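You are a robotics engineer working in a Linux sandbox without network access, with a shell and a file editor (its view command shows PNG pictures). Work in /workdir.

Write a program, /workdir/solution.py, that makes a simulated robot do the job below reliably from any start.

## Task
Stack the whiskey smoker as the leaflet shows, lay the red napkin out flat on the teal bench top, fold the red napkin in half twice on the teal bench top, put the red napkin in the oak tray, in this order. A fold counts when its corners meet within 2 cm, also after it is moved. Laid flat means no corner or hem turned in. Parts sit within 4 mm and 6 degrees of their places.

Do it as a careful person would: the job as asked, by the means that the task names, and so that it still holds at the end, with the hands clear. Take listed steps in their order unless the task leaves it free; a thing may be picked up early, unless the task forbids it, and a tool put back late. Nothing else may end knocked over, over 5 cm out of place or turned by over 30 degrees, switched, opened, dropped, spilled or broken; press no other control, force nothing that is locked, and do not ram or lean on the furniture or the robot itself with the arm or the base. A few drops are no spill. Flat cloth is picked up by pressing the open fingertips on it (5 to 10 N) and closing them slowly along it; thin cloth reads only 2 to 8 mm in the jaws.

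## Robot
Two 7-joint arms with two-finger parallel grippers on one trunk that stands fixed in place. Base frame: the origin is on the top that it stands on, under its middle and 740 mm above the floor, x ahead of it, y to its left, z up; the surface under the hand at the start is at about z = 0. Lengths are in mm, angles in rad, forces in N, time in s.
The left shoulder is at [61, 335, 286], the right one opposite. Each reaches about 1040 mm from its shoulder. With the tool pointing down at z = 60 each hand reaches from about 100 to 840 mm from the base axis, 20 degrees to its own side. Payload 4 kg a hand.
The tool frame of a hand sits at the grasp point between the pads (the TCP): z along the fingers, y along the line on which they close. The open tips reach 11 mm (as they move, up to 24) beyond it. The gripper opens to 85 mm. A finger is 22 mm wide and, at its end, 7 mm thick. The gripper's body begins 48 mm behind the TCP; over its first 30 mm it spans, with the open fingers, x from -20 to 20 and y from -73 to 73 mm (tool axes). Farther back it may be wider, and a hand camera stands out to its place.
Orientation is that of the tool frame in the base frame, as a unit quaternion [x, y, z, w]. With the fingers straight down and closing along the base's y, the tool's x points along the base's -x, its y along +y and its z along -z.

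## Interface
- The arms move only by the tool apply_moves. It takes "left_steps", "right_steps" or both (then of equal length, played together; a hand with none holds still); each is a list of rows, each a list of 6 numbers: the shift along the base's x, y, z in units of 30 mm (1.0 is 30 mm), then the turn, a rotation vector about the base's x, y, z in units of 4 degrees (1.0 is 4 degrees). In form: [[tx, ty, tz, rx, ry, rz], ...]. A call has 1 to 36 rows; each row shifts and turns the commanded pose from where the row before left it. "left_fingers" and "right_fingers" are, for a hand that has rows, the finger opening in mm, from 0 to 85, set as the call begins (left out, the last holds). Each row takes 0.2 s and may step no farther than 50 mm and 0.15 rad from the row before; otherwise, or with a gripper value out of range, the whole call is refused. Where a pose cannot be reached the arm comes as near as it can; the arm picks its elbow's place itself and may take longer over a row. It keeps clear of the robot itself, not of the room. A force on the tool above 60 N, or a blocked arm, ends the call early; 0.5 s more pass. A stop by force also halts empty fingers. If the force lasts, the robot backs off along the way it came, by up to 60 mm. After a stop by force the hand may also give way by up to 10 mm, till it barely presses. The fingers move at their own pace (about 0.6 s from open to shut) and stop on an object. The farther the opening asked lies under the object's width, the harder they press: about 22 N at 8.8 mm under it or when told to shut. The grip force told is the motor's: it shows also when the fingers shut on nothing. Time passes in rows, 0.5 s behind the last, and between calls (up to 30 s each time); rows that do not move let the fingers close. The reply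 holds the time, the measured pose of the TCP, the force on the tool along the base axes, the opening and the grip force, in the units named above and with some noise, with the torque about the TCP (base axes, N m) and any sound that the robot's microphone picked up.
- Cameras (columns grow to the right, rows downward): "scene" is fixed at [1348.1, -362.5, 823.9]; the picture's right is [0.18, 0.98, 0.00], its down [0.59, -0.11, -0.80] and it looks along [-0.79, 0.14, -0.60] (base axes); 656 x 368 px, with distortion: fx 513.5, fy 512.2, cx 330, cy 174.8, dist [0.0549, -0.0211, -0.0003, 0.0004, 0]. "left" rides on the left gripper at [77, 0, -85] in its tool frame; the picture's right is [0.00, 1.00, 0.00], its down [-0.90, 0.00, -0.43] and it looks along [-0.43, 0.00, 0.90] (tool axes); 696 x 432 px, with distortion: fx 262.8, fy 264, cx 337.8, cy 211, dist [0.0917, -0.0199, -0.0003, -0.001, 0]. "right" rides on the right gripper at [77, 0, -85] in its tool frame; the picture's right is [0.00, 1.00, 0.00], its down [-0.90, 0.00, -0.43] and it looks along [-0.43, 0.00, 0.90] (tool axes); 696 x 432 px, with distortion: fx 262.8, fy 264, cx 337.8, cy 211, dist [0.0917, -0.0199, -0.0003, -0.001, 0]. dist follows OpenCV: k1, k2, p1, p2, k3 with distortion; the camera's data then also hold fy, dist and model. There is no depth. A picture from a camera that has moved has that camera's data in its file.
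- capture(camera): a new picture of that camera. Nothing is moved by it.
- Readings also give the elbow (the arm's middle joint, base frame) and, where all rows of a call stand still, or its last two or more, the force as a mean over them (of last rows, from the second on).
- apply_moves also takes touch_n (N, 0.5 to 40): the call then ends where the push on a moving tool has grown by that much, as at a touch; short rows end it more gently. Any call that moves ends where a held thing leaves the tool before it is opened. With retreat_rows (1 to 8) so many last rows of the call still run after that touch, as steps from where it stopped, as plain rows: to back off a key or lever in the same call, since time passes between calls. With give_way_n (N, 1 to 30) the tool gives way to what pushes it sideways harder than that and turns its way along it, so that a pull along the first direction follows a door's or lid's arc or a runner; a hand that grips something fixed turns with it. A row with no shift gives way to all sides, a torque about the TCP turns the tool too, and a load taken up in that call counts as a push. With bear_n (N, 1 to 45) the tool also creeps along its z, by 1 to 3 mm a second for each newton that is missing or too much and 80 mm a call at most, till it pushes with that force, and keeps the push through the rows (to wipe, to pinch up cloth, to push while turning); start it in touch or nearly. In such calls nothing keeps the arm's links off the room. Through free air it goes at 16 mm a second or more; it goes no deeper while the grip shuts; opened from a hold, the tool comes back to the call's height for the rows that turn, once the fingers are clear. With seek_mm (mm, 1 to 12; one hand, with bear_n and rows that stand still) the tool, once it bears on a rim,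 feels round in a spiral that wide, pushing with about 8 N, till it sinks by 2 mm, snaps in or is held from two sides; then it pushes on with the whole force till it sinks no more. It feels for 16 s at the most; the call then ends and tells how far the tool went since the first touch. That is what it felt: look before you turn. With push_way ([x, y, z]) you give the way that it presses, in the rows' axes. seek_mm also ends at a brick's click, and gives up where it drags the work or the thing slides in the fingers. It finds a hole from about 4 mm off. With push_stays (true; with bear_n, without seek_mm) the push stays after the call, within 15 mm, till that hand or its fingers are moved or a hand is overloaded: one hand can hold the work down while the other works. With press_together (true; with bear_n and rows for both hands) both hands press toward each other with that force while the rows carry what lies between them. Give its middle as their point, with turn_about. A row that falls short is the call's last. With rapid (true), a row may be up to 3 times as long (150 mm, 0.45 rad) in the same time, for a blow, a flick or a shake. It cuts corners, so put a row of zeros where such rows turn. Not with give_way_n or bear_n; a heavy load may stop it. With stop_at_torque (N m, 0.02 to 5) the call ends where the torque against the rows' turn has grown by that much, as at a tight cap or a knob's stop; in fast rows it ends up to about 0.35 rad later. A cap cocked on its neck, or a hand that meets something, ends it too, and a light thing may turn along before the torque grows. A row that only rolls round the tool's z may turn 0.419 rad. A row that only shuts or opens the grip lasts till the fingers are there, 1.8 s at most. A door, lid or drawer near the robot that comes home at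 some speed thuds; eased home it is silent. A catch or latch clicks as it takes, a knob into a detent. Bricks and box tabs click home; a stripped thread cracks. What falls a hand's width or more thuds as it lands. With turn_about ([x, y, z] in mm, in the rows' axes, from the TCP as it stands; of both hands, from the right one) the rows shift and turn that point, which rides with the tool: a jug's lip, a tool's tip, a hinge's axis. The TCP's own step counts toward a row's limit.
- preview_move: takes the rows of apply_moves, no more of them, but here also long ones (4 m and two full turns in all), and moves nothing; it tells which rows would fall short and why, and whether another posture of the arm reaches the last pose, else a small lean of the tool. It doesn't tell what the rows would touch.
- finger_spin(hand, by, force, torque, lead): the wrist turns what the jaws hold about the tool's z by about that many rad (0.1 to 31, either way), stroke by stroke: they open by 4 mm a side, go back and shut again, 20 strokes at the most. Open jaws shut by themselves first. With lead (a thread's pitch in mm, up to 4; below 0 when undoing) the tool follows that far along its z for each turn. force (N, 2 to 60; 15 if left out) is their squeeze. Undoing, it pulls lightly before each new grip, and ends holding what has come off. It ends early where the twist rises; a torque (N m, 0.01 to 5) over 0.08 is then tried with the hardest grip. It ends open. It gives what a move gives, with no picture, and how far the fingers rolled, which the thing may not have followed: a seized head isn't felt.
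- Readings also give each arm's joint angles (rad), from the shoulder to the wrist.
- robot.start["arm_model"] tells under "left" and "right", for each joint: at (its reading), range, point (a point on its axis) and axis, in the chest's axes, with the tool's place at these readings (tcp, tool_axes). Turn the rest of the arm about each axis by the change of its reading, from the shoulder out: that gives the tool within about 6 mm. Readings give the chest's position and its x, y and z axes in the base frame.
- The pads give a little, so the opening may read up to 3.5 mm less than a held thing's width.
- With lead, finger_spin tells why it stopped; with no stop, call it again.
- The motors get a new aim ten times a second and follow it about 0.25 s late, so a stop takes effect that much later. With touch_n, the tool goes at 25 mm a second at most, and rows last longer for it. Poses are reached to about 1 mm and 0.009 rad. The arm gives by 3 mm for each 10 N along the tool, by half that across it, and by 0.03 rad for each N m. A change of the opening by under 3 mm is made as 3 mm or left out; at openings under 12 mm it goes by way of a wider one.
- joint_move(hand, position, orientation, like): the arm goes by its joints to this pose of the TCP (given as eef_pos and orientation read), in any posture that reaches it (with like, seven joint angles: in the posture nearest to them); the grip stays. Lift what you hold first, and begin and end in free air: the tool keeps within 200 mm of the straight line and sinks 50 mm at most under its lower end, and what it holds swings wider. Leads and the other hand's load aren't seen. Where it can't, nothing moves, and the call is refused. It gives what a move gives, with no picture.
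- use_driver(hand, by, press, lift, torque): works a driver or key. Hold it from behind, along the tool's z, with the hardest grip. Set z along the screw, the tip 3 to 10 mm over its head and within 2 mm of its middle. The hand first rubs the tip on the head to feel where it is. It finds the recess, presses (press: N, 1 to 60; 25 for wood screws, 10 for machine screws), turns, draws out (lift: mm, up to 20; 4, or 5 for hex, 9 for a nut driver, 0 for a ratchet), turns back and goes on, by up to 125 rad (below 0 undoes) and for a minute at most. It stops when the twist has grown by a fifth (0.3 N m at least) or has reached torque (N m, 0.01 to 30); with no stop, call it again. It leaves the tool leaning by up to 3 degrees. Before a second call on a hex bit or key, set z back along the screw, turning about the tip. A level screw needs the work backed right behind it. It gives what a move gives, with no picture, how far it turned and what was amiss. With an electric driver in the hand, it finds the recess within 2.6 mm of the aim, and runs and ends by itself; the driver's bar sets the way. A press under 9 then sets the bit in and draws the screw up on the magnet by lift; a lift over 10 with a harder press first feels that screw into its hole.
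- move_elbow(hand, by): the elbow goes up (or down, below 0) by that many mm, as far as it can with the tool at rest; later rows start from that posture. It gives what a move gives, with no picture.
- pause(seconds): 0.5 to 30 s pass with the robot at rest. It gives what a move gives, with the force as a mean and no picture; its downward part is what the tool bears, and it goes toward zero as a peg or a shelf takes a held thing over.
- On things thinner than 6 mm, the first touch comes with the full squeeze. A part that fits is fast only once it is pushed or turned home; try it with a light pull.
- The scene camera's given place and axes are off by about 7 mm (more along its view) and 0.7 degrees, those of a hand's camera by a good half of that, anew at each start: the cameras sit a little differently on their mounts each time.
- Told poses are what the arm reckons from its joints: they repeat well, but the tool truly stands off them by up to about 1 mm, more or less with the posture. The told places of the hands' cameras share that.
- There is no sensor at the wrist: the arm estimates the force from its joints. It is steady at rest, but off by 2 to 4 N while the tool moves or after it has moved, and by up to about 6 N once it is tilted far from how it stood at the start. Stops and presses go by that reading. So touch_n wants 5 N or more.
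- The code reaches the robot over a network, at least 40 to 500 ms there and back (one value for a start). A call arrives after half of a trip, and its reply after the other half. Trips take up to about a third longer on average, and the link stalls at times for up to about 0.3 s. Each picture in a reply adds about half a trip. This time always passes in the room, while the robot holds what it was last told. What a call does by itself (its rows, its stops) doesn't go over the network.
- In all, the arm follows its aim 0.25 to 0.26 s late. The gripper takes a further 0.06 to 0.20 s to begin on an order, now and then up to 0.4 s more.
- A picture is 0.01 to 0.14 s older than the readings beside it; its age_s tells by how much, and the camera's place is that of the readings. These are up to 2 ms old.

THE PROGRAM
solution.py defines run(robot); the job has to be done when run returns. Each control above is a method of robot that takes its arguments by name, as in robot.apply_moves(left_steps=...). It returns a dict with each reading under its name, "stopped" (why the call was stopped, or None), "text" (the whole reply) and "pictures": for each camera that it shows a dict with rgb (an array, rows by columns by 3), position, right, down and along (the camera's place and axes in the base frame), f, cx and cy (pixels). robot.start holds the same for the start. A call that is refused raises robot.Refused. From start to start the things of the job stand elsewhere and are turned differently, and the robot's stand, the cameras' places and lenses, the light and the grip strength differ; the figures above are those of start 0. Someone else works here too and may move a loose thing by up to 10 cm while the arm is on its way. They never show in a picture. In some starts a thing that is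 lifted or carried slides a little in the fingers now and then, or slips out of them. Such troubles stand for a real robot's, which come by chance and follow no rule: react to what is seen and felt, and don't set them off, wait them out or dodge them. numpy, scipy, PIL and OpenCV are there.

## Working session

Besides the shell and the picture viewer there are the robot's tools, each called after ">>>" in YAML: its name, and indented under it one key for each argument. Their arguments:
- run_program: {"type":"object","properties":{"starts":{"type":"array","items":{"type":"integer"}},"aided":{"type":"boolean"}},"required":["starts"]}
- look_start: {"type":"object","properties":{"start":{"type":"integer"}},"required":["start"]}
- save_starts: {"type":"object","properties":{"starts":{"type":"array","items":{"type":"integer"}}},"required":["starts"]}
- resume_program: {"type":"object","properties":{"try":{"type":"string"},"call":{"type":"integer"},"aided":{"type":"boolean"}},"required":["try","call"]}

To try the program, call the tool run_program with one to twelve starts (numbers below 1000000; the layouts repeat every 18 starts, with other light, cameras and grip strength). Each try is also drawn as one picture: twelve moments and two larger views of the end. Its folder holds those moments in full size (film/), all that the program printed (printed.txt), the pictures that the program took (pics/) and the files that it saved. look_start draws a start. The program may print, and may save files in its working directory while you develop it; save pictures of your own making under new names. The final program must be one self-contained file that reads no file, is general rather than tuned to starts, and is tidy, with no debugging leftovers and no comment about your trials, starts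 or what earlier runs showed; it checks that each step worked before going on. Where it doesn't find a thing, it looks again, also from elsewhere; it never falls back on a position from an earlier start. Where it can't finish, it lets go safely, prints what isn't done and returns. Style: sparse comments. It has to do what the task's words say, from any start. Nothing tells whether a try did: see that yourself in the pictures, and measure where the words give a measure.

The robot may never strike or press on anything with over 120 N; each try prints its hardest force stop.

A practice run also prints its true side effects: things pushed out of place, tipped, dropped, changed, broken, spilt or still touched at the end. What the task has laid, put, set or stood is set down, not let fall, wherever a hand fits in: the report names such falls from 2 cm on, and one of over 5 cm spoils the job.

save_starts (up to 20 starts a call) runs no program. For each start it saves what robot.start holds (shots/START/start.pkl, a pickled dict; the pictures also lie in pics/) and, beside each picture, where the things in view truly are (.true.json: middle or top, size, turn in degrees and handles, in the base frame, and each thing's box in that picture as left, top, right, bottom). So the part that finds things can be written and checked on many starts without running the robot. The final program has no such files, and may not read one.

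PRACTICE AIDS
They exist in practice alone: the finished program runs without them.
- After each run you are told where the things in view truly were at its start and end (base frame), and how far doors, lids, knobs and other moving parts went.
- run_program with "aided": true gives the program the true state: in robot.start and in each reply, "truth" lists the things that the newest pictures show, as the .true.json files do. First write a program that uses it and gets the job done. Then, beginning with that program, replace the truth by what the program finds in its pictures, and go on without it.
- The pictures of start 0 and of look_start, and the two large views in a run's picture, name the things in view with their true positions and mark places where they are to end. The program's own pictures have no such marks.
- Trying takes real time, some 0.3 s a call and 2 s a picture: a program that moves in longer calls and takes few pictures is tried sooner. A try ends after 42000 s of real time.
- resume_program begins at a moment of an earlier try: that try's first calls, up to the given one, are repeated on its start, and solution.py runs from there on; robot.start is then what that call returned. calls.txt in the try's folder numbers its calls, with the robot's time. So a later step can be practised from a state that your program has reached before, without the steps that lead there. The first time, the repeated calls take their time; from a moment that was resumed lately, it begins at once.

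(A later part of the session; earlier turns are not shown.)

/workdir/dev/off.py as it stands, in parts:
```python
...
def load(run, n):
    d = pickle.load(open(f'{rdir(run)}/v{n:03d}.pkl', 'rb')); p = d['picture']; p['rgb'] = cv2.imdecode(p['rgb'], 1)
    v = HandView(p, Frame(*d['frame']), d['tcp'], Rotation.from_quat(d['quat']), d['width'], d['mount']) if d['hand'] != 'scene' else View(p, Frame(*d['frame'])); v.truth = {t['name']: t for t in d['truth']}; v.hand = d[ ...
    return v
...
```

```bash
cd /workdir; cat src/f_napkin.py
```

```text
# depth is the inner finger's distance from the tip. A roll sets the outer finger on the bench,
# where it pushes up the tips of all layers.
Bite = namedtuple('Bite', 'opening depth roll')
BITES = {1: Bite(45, 30, 0), 2: Bite(48, 36, 5), 4: Bite(54, 42, 7)}
TIPS = tip_reach(0)


class Napkin:
    """Finding, pinching and letting go of the napkin."""
    PARKED = {'left': Pose(265, 70, 300, 90), 'right': Pose(-230, -60, 330, 135)}

    def __init__(self, arms, bench):
        self.arms, self.bench = arms, bench

    def holds(self, hand):
        return 0.6 < self.arms.width(hand) < 14

    def overview(self):
        """Looks at the whole napkin from above, with both hands empty."""
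        arms, centre = self.arms, np.zeros(2)
        for attempt in range(5):
            pose = Pose(np.clip(centre[0], -250, 90), np.clip(centre[1], -150, 130) - 60, 430 + 15 * attempt, 180, 10)
            arms.travel(200, dict(left=85, right=85), left=self.PARKED['left'], right=pose)
            for hand in HANDS if attempt == 0 else ():
                arms.raise_elbow(hand)
            cloth = Cloth(arms.look('right'), self.bench, centre)
            if cloth.whole:
                break
            centre = cloth.middle if cloth.area > 600 else 200 * way(90 + 120 * attempt)
        if cloth.area < 5000:
            raise Failed('the napkin was not found')
        return cloth

    def usable(self, corner):
        """Whether both fingers find the bench top, or both the tray's floor, at a corner."""
        bench, fingers = self.bench, corner.place + np.outer((-16, 8, 34), corner.inward)
        return bench.is_tray(fingers, -34).all() or (not bench.is_tray(fingers, 20).any() and fingers[:, 1].max() < bench.front)

    def grip_at(self, corner, heading, bite=BITES[1]):
        place = corner.place + corner.inward * (bite.depth - bite.opening / 2 - 0.4 * bite.roll)
        floor = (TRAY_FLOOR + 3) * self.bench.is_tray(place)
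        return Pose(*place, floor + tip_reach(bite.opening) + 4 + 0.5 * bite.roll, heading, 0,
                    bite.roll * np.sign(way(heading + 90) @ corner.inward))

    def headings(self, corners, wished):
        """For each hand the heading that shuts along its corner's diagonal and leaves room for both, and its cost."""
        arms, options = self.arms, []
        for hand, corner in corners.items():
            options.append([])
            for i, heading in enumerate(heading_of(corner.inward) + np.array([90, 270, 65, 115, 245, 295])):
                if arms.can_head(hand, corner.place, heading, 22):
                    pose = self.grip_at(corner, heading)
                    twist = np.clip((abs(wrap(heading - wished)) - 70) / 10, 0, 4) + abs(wrap(heading - wished)) / 500
                    options[-1].append((pose, (i > 1) + twist + max(6 - self.bench.room(pose, 45), 0)))

        def cost(choice):
            poses = dict(zip(corners, (pose for pose, _ in choice)))
            apart = cdist(*(self.bench.hand_points(poses.get(hand, self.PARKED[hand]), 45) for hand in HANDS)).min()
            return sum(own for _, own in choice) + 0.5 * max(45 - apart, 0)

        best = min(product(*options), key=cost)
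        return {hand: pose.heading for hand, (pose, _) in zip(corners, best)}, cost(best)

    def pinch(self, hand, corner, heading, bite=BITES[1]):
        """From just above a corner, looks at it once more and pinches it. Returns the corner as it was found."""
        arms = self.arms
        for attempt in range(3):
            cloth = Cloth(arms.look(hand), self.bench, corner.place, 120)
            near = [c for c in cloth.corners if norm(c.place - corner.place) < 35 and c.inward @ corner.inward > 0.5]
            if near:
                found = min(near, key=lambda c: norm(c.place - corner.place) + 3 * min(c.flaw, 5))
                if found.flaw > 2.5 > corner.flaw:
                    found = found._replace(inward=corner.inward)
                heading -= np.clip(np.degrees(np.arcsin(cross(corner.inward, found.inward))), -15, 15)
                corner = found
            elif cloth.grid.read(cloth.mask, corner.place + 18 * corner.inward) < 0.5:
                return None
            if not self.usable(corner._replace(place=corner.place + 4 * corner.inward)):
                return None
            pose = self.grip_at(corner._replace(place=corner.place + 4 * attempt * corner.inward), heading, bite)
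            arms.move(**{hand: [pose._replace(z=pose.z + 25), pose]}, speed=30)
            arms.rest([hand], 2, bear_n=8)
            # The hand follows the outer finger, so that the inner one stays put and the napkin does not slide.
            rise = TIPS - tip_reach(bite.opening) - bite.opening / 2 * np.sin(np.radians(bite.roll))
            follow = arms.row(*corner.inward * bite.opening / 4, rise / 2)
            arms.play({hand: [follow, follow, arms.row(0, 0, 1)]}, {hand: 4})
            arms.play({hand: [arms.row(0, 0, 1), arms.row(0, 0, 0)]}, {hand: 0})
            if self.holds(hand):
                return corner
            arms.move(**{hand: [arms.raised(hand, 50), pose._replace(z=95)]})
            arms.rest([hand], 1, bite.opening)
        return None

    def take(self, corners, headings):
        """Pinches these corners, one hand after the other."""
        self.arms.travel(190, {hand: BITES[1].opening for hand in corners},
                         **{hand: self.grip_at(c, headings[hand])._replace(z=95) for hand, c in corners.items()})
        return all(self.pinch(hand, corner, headings[hand]) is not None for hand, corner in corners.items())

    def release(self, hands):
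        arms = self.arms
        arms.rest(hands, 1, 32)
        arms.move(**{hand: arms.raised(hand, 110) for hand in hands}, speed=30)

    def iron(self, strokes, stations, floor):
        """Shut fingers pass through stations of (distance along the stroke, height of their tips over the floor)."""
        arms = self.arms
        arms.glide({hand: [Pose(*(start[:2] + outward * along), floor + height + TIPS, *start[3:]) for along, height in stations]
                    for hand, (start, outward) in strokes.items()}, 14, {hand: 0 for hand in strokes})
        arms.move(**{hand: arms.raised(hand, 110) for hand in strokes})

    def release_tips(self, outwards, depth=30, floor=0):
        """Lets go of pinched tips and presses out the hump that the pinch has left in them."""
        arms = self.arms
        strokes = {hand: (arms.pose(hand), outward) for hand, outward in outwards.items()}
        arms.rest(outwards, 1, 32)
        arms.glide({hand: [start._replace(z=floor + 62)] for hand, (start, _) in strokes.items()})
        hump, tip = 0.31 * depth, 0.62 * depth
        self.iron(strokes, [(-12, 37), (-12, 36), (-12, 15), (hump, 15), (hump, -2), (hump, -2.5), (hump, 9), (tip, 9),
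                            (tip, -2), (tip, -2.5), (tip, 9)], floor)

    def lay_down(self):
        """Lowers whatever the hands still hold onto the bench."""
        arms = self.arms
        held = [hand for hand in HANDS if self.holds(hand)]
        if held:
            paths = {}
            for hand in held:
                pose = arms.pose(hand)
                u = -MIRROR[hand] * (120 if len(held) == 2 else 60)
                if pose.z > 60:
                    paths[hand] = [pose._replace(z=max(pose.z, 150)), Pose(u, 20, max(pose.z, 150), 90), Pose(u, -100, 45, 90)]
            if paths:
                arms.move(**{hand: paths.get(hand, arms.pose(hand) if hand in held else self.PARKED[hand]) for hand in HANDS})
            self.release(held)

    def recover(self):
        for hand in HANDS:
            self.arms.glide({hand: [self.arms.raised(hand, 120)]}, 20)
            self.arms.raise_elbow(hand)
        self.lay_down()


class Spreader(Napkin):
    def best_pair(self, cloth, whim):
        """The two corners most likely to be neighbours, with the headings that will not twist them."""
        corners = [c for c in cloth.corners if self.usable(c)]
        pairs = [(cloth.pair_doubt(a, b) + whim * np.random.normal(), a, b)
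                 for a, b in permutations(corners, 2) if norm(a.place - b.place) > 140]
        best, best_cost = None, 24
        for doubt, a, b in sorted(pairs, key=lambda pair: pair[0])[:12]:
            right, left = sorted((a, b), key=lambda c: c.place @ (1, 0.6))
            pair, line = {'left': left, 'right': right}, heading_of(left.place - right.place)
            if all(230 < norm(c.place - self.arms.shoulder(hand)) < 760 for hand, c in pair.items()):
                headings, cost = self.headings(pair, line)
                cost += doubt + abs(line - 90) / 60 - (a.place + b.place)[1] / 600
                if cost < best_cost:
                    best, best_cost = (pair, headings), cost
        return best

    def trail(self, cloth):
        """Picks the napkin up anywhere and draws it out across the bench."""
        arms, bench, grid = self.arms, self.bench, cloth.grid
        hand = 'left' if cloth.middle[0] > -60 else 'right'
        reach = norm(grid.uv - arms.shoulder(hand))
        free = (bench.is_top(grid.uv, 45) | bench.is_tray(grid.uv, -60)) & (reach > 240) & (reach < 740)
        inside = grid.uv[free & grid.grow(cloth.mask, -12)]
        if not len(inside):
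            raise Failed('no part of the napkin is within reach')
        holds = [c for c in cloth.corners if self.usable(c) and 240 < norm(c.place - arms.shoulder(hand)) < 740]
        holds += [Corner(0, inside[np.random.randint(len(inside))], way(0), 9) for _ in range(3)]
        hold = min(holds, key=lambda c: self.headings({hand: c}, 135)[1] + min(c.flaw, 6) + 4 * np.random.random())
        other = HANDS[hand == 'left']
        arms.travel(200, **{other: self.PARKED[other]})
        if self.take({hand: hold}, self.headings({hand: hold}, 135)[0]):
            up = arms.pose(hand)._replace(u=cloth.middle[0], v=cloth.middle[1], z=330)
            arms.move(**{hand: [up, Pose(-80, 90, 430, 135), Pose(-80, 90, 340, 135), Pose(100, -110, 45, 135)]}, speed=30)

    def hang(self):
        """Lifts the held corners and swings them abreast, keeping their distance."""
        arms = self.arms
        starts = {hand: arms.pose(hand) for hand in HANDS}
        left, right = (np.array(starts[hand][:2]) for hand in HANDS)
        half, paths = norm(left - right) / 2, {hand: [] for hand in HANDS}
        for hand, k in product(HANDS, np.linspace(0, 1, 5)):
            end = arms.unwound(hand, Pose(-MIRROR[hand] * half, 60, 390, 90))
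            middle = (1 - k) * (left + right) / 2 + k * np.array([0, 60])
            place = middle - MIRROR[hand] * half * way((1 - k) * heading_of(left - right) + k * 90)
            paths[hand].append(Pose(*place, 100 + 290 * k, (1 - k) * starts[hand].heading + k * end.heading))
        return arms.move(**paths)

    def spread(self, full_span):
        """Pulls the held napkin taut and draws it up over the bench's front edge."""
        arms, bench = self.arms, self.bench
        if not self.hang():
            return
        if not full_span:
            arms.glide({hand: [Pose(-MIRROR[hand] * (HALF + 8), 60, 390, 90)] for hand in HANDS}, 5, touch_n=6)
        half = (arms.pose('left').u - arms.pose('right').u) / 2 + (2 if full_span else -4)
        end = max(-155 - np.clip(145 - half, 0, 30), np.interp(-half + np.arange(-45, 16, 10), *bench.back).max() + 28)
        paths = {}
        for hand in HANDS:
            u, sign = -MIRROR[hand] * half - 15, MIRROR[hand]
            turn = next((t for t in (45, 60, 75) if bench.room(Pose(u - 13 * sign, end - 13, TIPS, 90 + sign * t), 0) > 3), 90)
            paths[hand] = [Pose(u, bench.front + 50, 390, 90), Pose(u, bench.front + 50, 150, 90), Pose(u, bench.front - 20, 70, 90),
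                           Pose(u, end + 20, 55, 90 + sign * turn), Pose(u, end, 34, 90 + sign * turn)]
        if all(map(self.holds, HANDS)) and arms.move(speed=40, **paths) and abs(half - 146) < 12:
            self.release_tips({hand: unit(np.array([-MIRROR[hand], -1.0])) for hand in HANDS})

    def smooth(self, corner):
        """Strokes a tip that stands up outward and presses it down."""
        hand = 'left' if corner.place[0] > 0 else 'right'
        other = HANDS[hand == 'left']
        headings, cost = self.headings({hand: corner}, 135)
        if cost < 6:
            self.arms.travel(200, **{other: self.PARKED[other]})
            start = Pose(*corner.place, 95, headings[hand])
            self.arms.travel(190, {hand: 0}, **{hand: start})
            self.iron({hand: (start, -corner.inward)}, [(-corner.flaw - 24, 30), (-corner.flaw - 24, 5), (-7, 5), (-7, -2),
                                                        (-7, -2.5), (-7, 9)], 0)

    def lay_flat(self):
        """Returns the corners of the flat napkin."""
        best, idle, smoothed = 0, 0, False
        for _ in range(20):
            cloth = self.overview()
            corners = cloth.rectangle(SIDE, SIDE, 13)
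            if corners and all(map(self.usable, corners)):
                blunt = [c for c in corners if c.flaw > 10.5]
                if not blunt:
                    return corners
                if not smoothed and max(c.flaw for c in blunt) < 28:
                    for corner in blunt:
                        self.smooth(corner)
                    smoothed = True
                    continue
            idle = 0 if cloth.area > min(1.05 * best, 0.95 * SIDE ** 2) else idle + 1
            best, smoothed = max(best, cloth.area), False
            choice = self.best_pair(cloth, 0.8 * max(idle - 1, 0)) if idle < 5 else None
            if choice is None:
                best = 0
                self.trail(cloth)
            elif self.take(*choice):
                self.spread(abs(norm(choice[0]['left'].place - choice[0]['right'].place) - SIDE) < 10)
            self.lay_down()
        raise Failed('the napkin could not be laid flat')
```

```bash
cd /workdir/dev; ls; cat build.sh; echo ----; cat hooks.py; echo ----; cat x12.py; echo ---; cat xlib.py; echo ---; cat x13.py
```

```text
L.sh
M019.pkl
S.py
build.sh
e1.py
e10.py
e11.py
e12.py
e13.py
e14.py
e2.py
e3.py
e4.py
e5.py
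e6.py
e7.py
e8.py
e9.py
hooks.py
lib0.py
m.py
mont.py
off.py
raw.py
room.py
show.py
src_old1
t1.py
t10.py
t11.py
t12.py
t13.py
t14.py
t15.py
t16.py
t17.py
t18.py
t19.py
t2.py
t20.py
t21.py
t22.py
t3.py
t4.py
t5.py
t6.py
t7.py
t8.py
t9.py
v.py
x1.py
x10.py
x11.py
x12.py
x13.py
x2.py
x3.py
x4.py
x5.py
x6.py
x7.py
x8.py
x9.py
xlib.py
#!/bin/bash
# build.sh xN [setup run] : dev build
cd /workdir; cat src/[a-z]_*.py dev/xlib.py dev/$1.py dev/hooks.py > solution.py
if [ -n "$2" ]; then python3 - $2 >> solution.py <<'P'
import sys, pickle, numpy as np
d = pickle.load(open(f'/workdir/runs/{sys.argv[1]}/setup.pkl', 'rb'))
def plain(x):
    if isinstance(x, dict): return {k: plain(v) for k, v in x.items()}
    if isinstance(x, (tuple, list)): return [plain(v) for v in x]
    return np.asarray(x).tolist()
print('SETUP =', plain(d))
P
fi
python3 -m py_compile solution.py && echo built
----


import pickle, time, traceback, sys, os
_log = open('log.txt', 'w', buffering=1)
def log(*a):
    print(*[np.round(x, 1).tolist() if isinstance(x, (np.ndarray, tuple)) else round(float(x), 2) if isinstance(x, (float, np.floating)) else x for x in a], file=_log)
_A = []
_count = [0]
class Counting:
    def __init__(s, r): s._r = r; s.start = r.start; s.Refused = r.Refused; s.truth = r.start.get('truth', [])
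    def __getattr__(s, n):
        f = getattr(s._r, n)
        def g(**k):
            _count[0] += 1
            out = f(**k)
            if out.get('pictures'): s.truth = out.get('truth', [])
            if n != 'capture':
                a = _A[0] if _A else None
                if a is not None and n != 'preview_move':
                    keep = a.state; a.state = out
                    hs = [h for h in HANDS if h + '_steps' in k or k.get('hand') == h]
                    log(' #%d t%.0f' % (_count[0], out['time']), ' '.join('%s(%.1f %.1f %.1f h%.0f p%.0f r%.0f) w%.1f g%.0f Fz%.0f' % (h[0], *a.pose(h), out[h + '_width'], out[h + '_gripper_force'], out[h + '_ft_force'][2]) for h in hs), {x: k[x] for x in k if x in ('touch_n', 'bear_n', 'seek_mm')} or '', (out['stopped'] or '')[8:70])
                    if n == 'move_elbow' or 'blocked' in (out['stopped'] or ''): log('   J', [np.round(out[h + '_joint angles'], 1).tolist() for h in (hs if n == 'move_elbow' else HANDS)], 'was', np.round(keep[hs[0] + '_joint angles'], 1).tolist())
                    if 'seek_mm' in k: log(out['text'][:400])
                    a.state = keep
            return out
        return g
_init = Arms.__init__
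def _i(s, r): _init(s, r); _A.append(s)
Arms.__init__ = _i
_look = Arms.look
_n = [0]
def _l(s, hand):
    v = _look(s, hand); _n[0] += 1; v.index = _n[0]
    d = dict(v.picture); d['rgb'] = cv2.imencode('.png', d['rgb'])[1]
    pickle.dump(dict(picture=d, tcp=v.tcp, quat=v.rotation.as_quat(), width=s.width(hand), frame=(s.frame.origin[:2], s.frame.yaw), mount=s.mount[hand], truth=s.robot.truth, hand=hand), open('v%03d.pkl' % _n[0], 'wb'))
    log('  look', hand, 'v%03d' % _n[0], sys._getframe(1).f_code.co_name)
    return v
Arms.look = _l
def nap():
    a = _A[0]
    for t in a.robot.truth:
        if t['name'] == 'red napkin':
            c = a.frame.from_base(t['own_corners'])
            log('  NAP', np.round(c).astype(int).tolist(), 'open', t.get('lies_open'), 'top', t.get('top_z'))
            return c
_ci = Cloth.__init__
def _c(s, view, *a, **k):
    _ci(s, view, *a, **k)
    log('  cloth v%03d area %.2f whole %d' % (getattr(view, 'index', 0), s.area / SIDE ** 2, s.whole), ' '.join('(%.0f %.0f f%.1f)' % (*c.place, c.flaw) for c in s.corners)); nap()
Cloth.__init__ = _c
def trace(cls, *names):
    for name in names:
        def make(f, name):
            def g(s, *a, **k):
                log('>', name, *[x.name if isinstance(x, Part) else x for x in a if not isinstance(x, (View, list, dict, Cloth, Corner, Fold))])
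                r = f(s, *a, **k)
                if r is not None: log('<', name, r if isinstance(r, (np.ndarray, bool, str, float, int)) else '')
                return r
            return g
        setattr(cls, name, make(getattr(cls, name), name))
trace(Stacker, 'add', 'pick', 'search', 'measure_top', 'set_down', 'make_room')
trace(Napkin, 'overview', 'pinch', 'release')
trace(Spreader, 'trail', 'take', 'spread', 'recover', 'lay_down', 'lay_flat', 'smooth')
trace(Folder, 'lift_layers', 'fold', 'stow')
_fm = fit_mount
def fit_mount(*a, **k):
    r = _fm(*a, **k); log('mount', r[0], 'err', r[2]); return r
_run = run
def run(robot):
    try:
        _run(Counting(robot))
    except Exception:
        log(traceback.format_exc()); print(traceback.format_exc()[-150:])
def save_setup(arms, bench):
    pickle.dump(dict(mount=arms.mount, frame=(arms.frame.origin[:2], arms.frame.yaw), places={p.name: v for p, v in bench.places.items()}, front=bench.front, tray=bench.tray, back=bench.back, stacked=len(bench.stacked)), open('setup.pkl', 'wb'))
def restore(robot):
    arms = Arms.__new__(Arms); _A.append(arms); S = SETUP
    arms.robot, arms.state, arms.frame = robot, robot.start, Frame(*S['frame'])
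    arms.mount = {h: np.array(m) for h, m in S['mount'].items()}
    arms.shoulders = {'left': np.array([61, 335, 286.]), 'right': np.array([61, -335, 286.])}
    bench = Bench(arms); bench.places = {p: np.array(S['places'][p.name]) for p in PARTS}
    bench.front, bench.tray, bench.back = S['front'], np.array(S['tray']), np.array(S['back'])
    bench.stacked = list(PARTS[:S.get('stacked', 1)])
    save_setup(arms, bench)
    return arms, bench
def truth_corners(arms, hand='right'):
    v = arms.look(hand)
    for t in arms.robot.truth:
        if t['name'] == 'red napkin': return arms.frame.from_base(t['own_corners']), t
----
_sr = Stacker.run
def _s(s):
    save_setup(s.arms, s.bench); _sr(s); save_setup(s.arms, s.bench); log('STACKED call', _count[0])
Stacker.run = _s
_ov = Napkin.overview
def _o(s):
    if s.arms.state['time'] > LIMIT: raise Failed('dev time limit')
    return _ov(s)
Napkin.overview = _o
LIMIT = 620
_rect = Cloth.rectangle
def _r(s, *a):
    k = _rect(s, *a); log('box', a, k and [(np.round(c.place).tolist(), round(c.flaw)) for c in k]); return k
Cloth.rectangle = _r
---

def tips(arms, tag, hand='right'):
    v = arms.look(hand)
    for t in arms.robot.truth:
        if t['name'] == 'red napkin':
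            c = arms.frame.from_base(t['own_corners']); log('RES', tag, np.round(c).astype(int).tolist(), 'top', t['top_z'], 'v', v.index); return c
---
def run(robot):
    arms, bench = restore(robot); n = Folder(arms, bench)
    out = {'left': unit(np.array([1., 1])), 'right': unit(np.array([-1., 1]))}
    start = {h: arms.pose(h) for h in HANDS}
    def st(L, tag, w=0):
        arms.glide({h: [Pose(*(start[h][:2] + out[h] * a), 1 + z + TIPS, *start[h][3:]) for a, z in L] for h in HANDS}, 14, {h: w for h in HANDS}); tips(arms, tag)
    st([(0, 2), (0, -1.5)], 'down')
    arms.play({h: [arms.row(*out[h] * 8, -0.2)] * 2 for h in HANDS}, {h: 32 for h in HANDS}); tips(arms, 'open')
    st([(16, 45)], 'up', 32); tips(arms, 'up', 'left')
    st([(9, 45), (9, 44), (9, 43), (9, -2), (9, -2.5), (9, 9)], 'press1')
    st([(19, 9), (19, -2), (19, -2.5), (19, 9), (5, 50)], 'press2'); tips(arms, 'end', 'left')
```

```bash
cd /workdir; sed -n 1,150p src/d_stack.py; cat dev/off.py dev/show.py dev/L.sh; ls runs 2>/dev/null | tail -5; ls
```

```text
def is_red(green, yellow):
    return (green < -0.3) & (yellow < 0.06 - 0.15 * green - 0.05)


def find_front_edge(views, frame):
    """The bench's long edge beyond the work, as a frame whose v = 0 lies on it."""
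    grid = Grid((-1000, -200), (700, 1100), 3.0)
    teal, other = np.zeros((2,) + grid.shape, bool)
    for view in views:
        rgb, seen = view.colours(grid.uv, 0)
        mask = is_teal(*tints(rgb, seen))
        teal |= seen & mask
        other |= seen & ~mask
    top = largest(grid.grow(grid.grow(teal, -9), 9))
    points = outline(top)
    corners = grid.place(cv2.approxPolyDP(cv2.convexHull(points), 4, True)[:, 0])
    points = grid.place(points[grid.grow(other & ~teal, 6)[points[:, 1], points[:, 0]]])
    middle, best = grid.uv[top].mean(0), np.zeros((0, 2))
    for a, b in zip(corners, np.roll(corners, 1, 0)):
        normal = unit(np.array([b[1] - a[1], a[0] - b[0]]))
        on_edge = points[np.abs((points - a) @ normal) < 12]
        if ((a - middle) @ normal) * (middle @ normal) > 0 and len(on_edge) > len(best):
            best = on_edge
    if len(best) < 100:
        return None
    line = cv2.fitLine(np.float32(best), cv2.DIST_HUBER, 0, 0.01, 0.01).ravel()
    normal = np.array([line[1], -line[0]]) * np.sign((line[2:] - middle) @ [line[1], -line[0]])
    return Frame(frame.to_base(at_height(line[2:] + 1.5 * normal, 0))[:2], frame.yaw + heading_of(normal))


def find_tray(view, grid):
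    """Corners of the tray's rim."""
    rgb, seen = view.colours(grid.uv, TRAY_RIM)
    green, yellow = tints(rgb, seen)
    wood = seen & ~is_teal(green, yellow) & ~is_red(green, yellow) & (yellow > 0.0)
    labels, count = ndimage.label(ndimage.binary_fill_holes(grid.grow(grid.grow(wood, -4), 4)))
    for i in 1 + np.nonzero(np.bincount(labels.ravel())[1:] * grid.step ** 2 > 0.6 * TRAY_SIDE ** 2)[0]:
        box = cv2.minAreaRect(np.float32(grid.uv[grid.grow(grid.grow(labels == i, -30), 30)]))
        if np.all(np.abs(np.array(box[1]) - TRAY_SIDE) < 20):
            return np.float64(cv2.boxPoints((box[0], (TRAY_SIDE, TRAY_SIDE), box[2])))
    return None


def hand_shape(opening):
    """Points on the outside of the gripper and its camera, in tool axes."""
    tip, half = tip_reach(opening), opening / 2
    points = [(x * a, y * b, z) for a in (-1, 0, 1) for b in (-1, 1) for x, y, z in (
        (11, half + 8, tip), (12, half + 15, tip - 36), (20, max(half + 31, 55), -30), (20, max(half + 31, 62), -70))]
    points += [(*d * 47, z) for d in way(np.arange(0, 360, 30)) for z in (-78, -140, -220)]
    points += [(x, y, z) for x in (60, 82, 105) for y in (-30, 0, 30) for z in (-66, -110)]
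    return np.array(points, float)


class Bench:
    """What stands where."""

    def __init__(self, arms):
        self.arms = arms
        self.places, self.stacked = {}, [COASTER]
        self.front = self.tray = self.back = None

    def hand_points(self, pose, opening):
        frame = self.arms.frame
        return pose[:3] + frame.rotation(pose).apply(hand_shape(opening)) @ frame.axes.T

    def room(self, pose, opening, skip=()):
        """The least gap between a hand at this pose and the parts and the leaflet."""
        points = self.hand_points(pose, opening)
        gap = np.min(points[:, 1] - np.interp(points[:, 0], *self.back) + 0.36 * points[:, 2])
        for part in PARTS:
            if part not in skip:
                stacked = part in self.stacked
                beside = norm(points[:, :2] - self.places[COASTER if stacked else part]) - part.radius
                gap = min(gap, np.maximum(beside, points[:, 2] - part.height - part.seat * stacked).min())
        return gap

    def is_tray(self, uv, margin=0):
        return np.all((uv > self.tray.min(0) - margin) & (uv < self.tray.max(0) + margin), -1)

    def is_top(self, uv, margin=0):
        """Whether these places are on the bench top, clear of the tray and the front edge."""
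        return ~self.is_tray(uv, margin) & (uv[..., 1] < self.front - margin)

    def find_back(self, view):
        """For each u, how far forward the leaflet and other tall things stand."""
        grid = Grid((-600, -500), (170, -60), 2.0)
        rgb, seen = view.colours(grid.uv, 0)
        green, yellow = tints(rgb, seen)
        taken = seen & ~is_teal(green, yellow) & ~grid.grow(largest(seen & is_red(green, yellow)), 14)
        for part, place in self.places.items():
            for z in (0, part.height / 2, part.height):
                taken &= norm(grid.uv - view.hit(view.project(at_height(place, z)), 0)) > part.radius + 10
        taken = grid.grow(largest(grid.grow(taken, -8)), 12) & taken
        reach = np.where(taken, grid.uv[..., 1], -500).max(0)
        self.back = grid.uv[0, :, 0], ndimage.maximum_filter1d(reach, 11)

    def survey(self):
        arms = self.arms
        arms.glide({hand: [arms.raised(hand, 380)] for hand in HANDS}, fingers=dict(left=85, right=85))
        arms.take_posture('left', Pose(80, 300, 400, 45))
        arms.take_posture('right', Pose(-290, 590, 400, 45))
        grid = Grid((-750, 150), (250, 950), 2.0)
        views, best = [], {}
        for pose in (Pose(-290, 590, 400, 45), Pose(-300, 520, 380, 45, 12), Pose(-400, 600, 380, 45, 5),
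                     Pose(-200, 620, 360, 45), Pose(-300, 450, 380, 45, 12)):
            arms.move(right=pose)
            views.append(arms.look('right'))
            for part in PARTS:
                place, score = spot_part(views[-1], part, grid)
                share = fit_part(views[-1], part, place, reach=10, scales=(0.96, 1, 1.04))[1]
                if score > 0.55 and share > 0.3 and score > best.get(part, 0):
                    self.places[part], best[part] = place, score
            if len(self.places) == len(PARTS) and len(views) > 1:
                break
        else:
            raise Failed('not found: ' + ', '.join(part.name for part in PARTS if part not in self.places))
        self.calibrate(views[0])
        views[1].remount(arms.mount['right'])
        self.settle_frame(views[0])
        views[1].frame = arms.frame
        self.find_back(views[1])

    def calibrate(self, overview):
        arms = self.arms
        views = [overview]
        for attempt in range(3):
            at = self.places[COASTER]
            for heading, z in ((70, 230), (70, 130), (170, 130), (260, 130)):
                arms.move(right=Pose(*at, z + 15 * attempt, arms.outward('right', at) + heading))
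                views.append(arms.look('right'))
            mount, places, error = fit_mount(views, self.places)
            if error < 0.45:
                break
            arms.travel(300, right=Pose(*at, 380, arms.outward('right', at) + 180))
            views = [arms.look('right')]
            for part in PARTS:
                self.places[part] = spot_part(views[0], part, Grid(self.places[part] - 200, self.places[part] + 200, 2.0))[0]
        else:
            raise Failed('the right camera could not be calibrated')
        arms.mount['right'], self.places = mount, places
        overview.remount(mount)
        at = places[COASTER]
        toward = unit(arms.shoulder('left') - at)
        aside = at - 200 * toward + 170 * unit(arms.shoulder('right') - at)
        arms.travel(340, right=Pose(*aside, 340, arms.outward('right', aside) + 180))
        short = max(norm(arms.shoulder('left') - at) - 770, 0)
        for attempt in range(3):
            views = []
import sys, pickle, glob, time
sys.path.insert(0, '/workdir/dev')
for f in sorted(glob.glob('/workdir/src/[a-z]_*.py')): exec(open(f).read())
from m import montage
OLD = Frame((318, -177), 45)
def old_view(path, frame=OLD, mount=np.zeros(6)):
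    d = pickle.load(open(path, 'rb')); h = list(d['pictures'])[0]
    return HandView(d['pictures'][h], frame, d[h + '_eef_pos'], Rotation.from_quat(d[h + '_orientation']), d[h + '_width'], mount) if h != 'scene' else View(d['pictures'][h], frame)
def rdir(run): return (glob.glob(f'/workdir/runs/{run}') or glob.glob(f'/workdir/runs/{run}_*'))[0]
def load(run, n):
    d = pickle.load(open(f'{rdir(run)}/v{n:03d}.pkl', 'rb')); p = d['picture']; p['rgb'] = cv2.imdecode(p['rgb'], 1)
    v = HandView(p, Frame(*d['frame']), d['tcp'], Rotation.from_quat(d['quat']), d['width'], d['mount']) if d['hand'] != 'scene' else View(p, Frame(*d['frame'])); v.truth = {t['name']: t for t in d['truth']}; v.hand = d['hand']
    return v
def bgr(rgb): return np.uint8(np.clip(rgb[..., ::-1] - 6, 0, 255)).copy()
class _A: frame = Frame()
def fake_bench():
    b = Bench(_A); b.tray = np.array([[198, -148], [443, 97]]); b.front = 192; return b
NEW = Frame(OLD.to_base([15, 157, 0])[:2], 45)
def draw(cl, marks=True):
    im = bgr(cl.rgb); g = cl.grid; P = lambda p: tuple(np.int32((np.asarray(p) - g.low) / g.step).tolist())
    if cl.area >= 600 and marks:
        for p, h in zip(cl.points[::3], cl.hemmed[::3]): cv2.circle(im, P(p), 2 * int(h), (255, 255, 255), -1 if h else 1)
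        for c in cl.corners:
            cv2.line(im, P(c.place), P(c.place + 20 * c.inward), (0, 255, 0) if c.flaw < 2.5 else (0, 255, 255), 2)
            cv2.putText(im, '%.1f' % c.flaw, P(c.place - 14 * c.inward), 0, 0.7, (0, 0, 0), 2)
    t = getattr(cl.view, 'truth', {}).get('red napkin')
    if t:
        for p in cl.view.frame.from_base(t['own_corners']): cv2.circle(im, P(p[:2]), 5, (255, 0, 0), 2)
    return im
"""show.py cols size kind run... : orthos of the cloth looks of runs. kind: o(verview) p(inch) t(ail) a(ll)"""
from off import *
import re
cols, size, kind = int(sys.argv[1]), int(sys.argv[2]), sys.argv[3]
ims, names, b = [], [], fake_bench()
for spec in sys.argv[4:]:
    run, _, rng = spec.partition(':'); lo, hi = map(int, rng.split('-')) if rng else (0, 999)
    for line in open(rdir(run) + '/log.txt'):
        m = re.match(r'\s*look (\w+) v(\d+) (\w+)', line)
        if m and lo <= int(m[2]) <= hi and m[3] not in ('survey', 'calibrate', 'settle_frame', 'pick', 'measure_top', 'search') and (kind == 'a' or m[3][0] in kind):
            v = load(run, int(m[2])); tcp = v.frame.from_base(v.tcp)
            cl = Cloth(v, b, tcp[:2], 100) if tcp[2] < 150 else Cloth(v, b)
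            ims.append(draw(cl)); names.append(run.replace('_start', 's') + ' ' + m[2])
montage(ims, cols, size, size, names); print(len(ims))
#!/bin/bash
# compact log: L.sh run [from] [to]
awk '!(/NAP/ && $0==last){print} /NAP/{last=$0}' /workdir/runs/$1*/log.txt | grep -v "^< \|truth_corners" | sed 's/ w\([0-9]\)\./ w\1:/g; s/\.[0-9]\([ )]\)/\1/g; s/ r-\?[01])/)/g; s/ p-\?[01]\([ )]\)/\1/g; s/, / /g; s/  look \(.\)[a-z]* v0*\([0-9]*\).*/ \1\2/; s/{.bear_n.: 8}/B/' | awk '/^ [lrs][0-9]+$/{printf "%s", $0; next}{print}' | sed -n "${2:-1},${3:-999}p" | cut -c1-200
037_start112
037_start116
037_start117
038_start110
039_start110
__pycache__
dev
pics
runs
shots
solution.py
src
start0
view
```

```bash
cd /workdir; sed -n 150,215p src/d_stack.py; python3 dev/S.py 037 | cut -c1-330; ls runs | tr '\n' ' ' | cut -c1-3000; python3 - <<'P'
import json,glob
d=json.load(open(sorted(glob.glob('/workdir/shots/*/pics/*scene*.true.json'))[0]))
for t in (d if isinstance(d,list) else d.get('things',d)):
    if isinstance(t,dict) and t['name'] in('red napkin','oak tray'): print(t)
P
```

```text
            views = []
            for gap, z, turn, pitch in ((150, 220, -70, 0), (110, 280, 0, 20), (90, 130, 0, 15), (150, 200, 60, 0)):
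                spot = at + toward * (gap + short + 15 * attempt)
                arms.move(left=Pose(*spot, z, heading_of(toward) + turn, pitch))
                views.append(arms.look('left'))
            mount, _, error = fit_mount(views, places, known=True)
            if error < 1.0:
                break
            for part in PARTS:
                place, score = spot_part(views[1], part, Grid(places[part] - 170, places[part] + 170, 2.0))
                if score > 0.55 and norm(place - places[part]) > 25:
                    places[part] = place
        else:
            raise Failed('the left camera could not be calibrated')
        arms.mount['left'] = mount

    def settle_frame(self, overview):
        """Finds the front edge and the tray, and puts the origin where the napkin will lie flat."""
        arms, old = self.arms, self.arms.frame
        for shift in ((0, 0), (-60, 60), (60, 30)):
            arms.travel(330, left=Pose(110 + shift[0], 270 + shift[1], 400, 45, 5))
            view = arms.look('left')
            frame = find_front_edge([overview, view], old)
            if frame is not None:
                view.frame = frame
                tray = find_tray(view, Grid((-700, -600), (900, -8), 2.0))
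                view.frame = old
                if tray is not None:
                    break
        else:
            raise Failed('the bench or the tray was not found')
        origin = np.array([tray[:, 0].min() - 28 - HALF, -HALF - 22])
        arms.frame = Frame(frame.to_base(at_height(origin, 0))[:2], frame.yaw)
        self.tray, self.front = tray - origin, -origin[1]
        self.places = {part: arms.frame.from_base(old.to_base(at_height(place, 0)))[:2]
                       for part, place in self.places.items()}


class Stacker:
    hand = 'right'

    def __init__(self, arms, bench):
        self.arms, self.bench = arms, bench

    def stance(self, part, uv, foot, prefer=None):
        """The pose that grips a part there with the most room around the hand."""
        arms = self.arms
        outward = arms.outward(self.hand, uv)
        pitch = np.degrees(np.arcsin(np.clip((norm(uv - arms.shoulder(self.hand)) - 630) / 310, 0, 0.4)))
        if prefer is not None:
            pitch = prefer.pitch
        z = foot + part.grip_tips + tip_reach(part.grip_width) * np.cos(np.radians(pitch)) + 0.19 * pitch
        skip = [part] + (self.bench.stacked if foot else [])
        poses = [Pose(*uv, z, outward + 180 + turn, pitch) for turn in range(-120, 121, 15)]
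        return max(poses, key=lambda pose: min(self.bench.room(pose, self.opening(part), skip), 18)
                   - abs(pose.heading - outward - 180) / (30 if pitch < 3 else 8))

    @staticmethod
    def opening(part):
        return min(part.grip_width + 22, 85)

    def search(self, part):
        """Looks for a loose part from higher up, and from several sides if need be."""
        arms, last = self.arms, self.bench.places[part]
        for turn, z in ((180, 300), (90, 380), (270, 380)):
            spot = last + unit(arms.shoulder(self.hand) - last) * max(0, norm(last - arms.shoulder(self.hand)) - 560)
037s100 S167#102 | L167 v28:31 v31:97 smooth v32:97 v35:100 F1 v42:50(7,11) F2 xfold v56:28(40) | L363 v57:28 !F#235 recover !F#240 end 401
037s103 S160#92 | L160 v27:31 v30:97 smooth v31:97 F1 v38:51(5,8) F2 xfold v39:51(328) F2 xfold v40:51(328) F2 xfold v41:51(328) | L288 v42:51 v45:60 v48:92 v51:100 F1 !slip#250 xfold v58:60(26,286) | L466 v59:60 v62:98 F1 v69:51(18,18) F2 xfold v70:51(330) F2 xfold v71:51(330) F2 xfold v72:51(330) | L579 v73:51 end 626
037s104 S131#88 | L131 v25:31 v28:98 smooth v29:99 v30:99 F1 v37:52(9,13) F2 xfold v38:52(332) F2 xfold v39:52(332) F2 xfold v40:52(332) | L243 v41:52 !slip#180 v44:22 v48:43 v52:96 v55:99 smooth v56:99 v59:100 F1 v66:49(3,19) | L501 v67:49 v70:50 xtake v72:50 xtake v74:50 xtake v76:50 !slip#380 v79:28 trail end 624
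037s107 S136#92 | L136 v27:31 v30:95 !slip#121 v33:98 F1 v40:49(26,38) | L258 v41:49 v44:50 v49:62 v52:97 smooth v53:97 !slip#257 !slip#265 v56:99 v57:99 !slip#285 v60:57 !slip#306 v63:22 trail v66:34 v69:43 v72:84 end 627
037s108 S141#90 | L141 v25:31 v28:97 smooth v29:97 F1 v36:52(10,12) F2 xfold v40:51(324) F2 xfold v41:51(324) F2 xfold v42:51(324) | L280 v43:51 v46:60 !slip#211 v50:100 F1 v58:48(10,18) | L425 v59:48 v63:50 v67:53 v70:98 F1 v77:48(10,18) | L608 v78:48 end 643
037s109 S198#105 | L198 v27:31 v30:98 smooth v31:98 v34:99 smooth v35:99 F1 v42:52(4,15) F2 v50:26(23) stow xlift xstow v58:26(33) stow xlift xstow v66:27(28) stow xlift xstow end 628
037s110 S146#89 | L146 v25:31 v28:97 v31:99 smooth v32:100 F1 v39:50(11,35) F2 v47:30(78) | L344 v48:30 !blk#226 recover | L389 v52:38 v55:80 v58:99 smooth smooth v59:99 !slip#301 v62:99 v65:98 F1 v72:51(3,7) F2 end 681
037s112 S166#90 | L166 v25:31 v28:89 !slip#127 v31:65 v34:98 F1 v41:52(8,18) F2 xfold v55:28(50) | L419 v56:28 !blk#240 recover !blk#245 end 470
037s116 S152#88 | L152 v25:31 v28:92 v31:98 F1 v38:51(20,39) F2 v46:26(28) stow end 398
037s117 S140#88 | L140 v25:31 v28:93 v32:49 xtake v34:49 xtake v36:49 xtake v38:49 xtake v40:49 trail v42:37 v45:48 v48:52 v51:87 v54:96 v57:99 F1 v65:50(19,28) | L562 v66:50 v69:64 end 644
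002_start6 003_start0 004_start0 005_start0 006_start0 007_start0 008_start0 009_start0 010_start0 011_start0 012_start0 013_start0 014_start0 015_start0 016_start4 017_start0 018_start0 019_start1 019_start10 019_start14 019_start16 019_start17 019_start2 019_start3 019_start4 019_start5 019_start6 019_start8 019_start9 020_start1 020_start10 020_start14 020_start17 020_start4 020_start9 021_start1 021_start10 021_start17 022_start1 022_start10 022_start17 022_start4 023_start1 023_start19 023_start37 024_start37 025_start37 026_start37 027_start37 028_start37 029_start37 030_start37 031_start37 032_start37 033_start37 034_start37 035_start37 036_start100 036_start101 036_start102 036_start103 036_start104 036_start105 036_start106 036_start107 037_start100 037_start103 037_start104 037_start107 037_start108 037_start109 037_start110 037_start112 037_start116 037_start117 038_start110 039_start110 
{'name': 'red napkin', 'centre': [398.0, -69.0, 21.0], 'corners': [[381.0, -166.0, 5.0], [474.0, -159.0, 1.0], [453.0, 55.0, 24.0], [321.0, 53.0, 1.0]], 'top_z': 62.0, 'own_corners': [[453.0, -134.0, 1.0], [340.0, -124.0, 1.0], [337.0, 47.0, 1.0], [497.0, -27.0, 1.0]], 'lies_open': 0.31, 'box': [338, 174, 439, 235]}
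```

```bash
cd /workdir/dev; python3 show.py 5 330 a 037_start116:38-48 037_start109:42-53; ls ../runs/037_start116 ../runs/037_start116/film | head -40 | tr '\n' ' '
```

```text
23
../runs/037_start116: calls.txt film film.png log.txt pics printed.txt setup.pkl solution.py v001.pkl v002.pkl v003.pkl v004.pkl v005.pkl v006.pkl v007.pkl v008.pkl v009.pkl v010.pkl v011.pkl v012.pkl v013.pkl v014.pkl v015.pkl v016.pkl v017.pkl v018.pkl v019.pkl v020.pkl v021.pkl v022.pkl v023.pkl v024.pkl v025.pkl v026.pkl v027.pkl v028.pkl v029.pkl v030.pkl v031.pkl 
```

View /workdir/dev/view/a.png

```text
The path /workdir/dev/view/a.png does not exist. Please provide a valid path.
```

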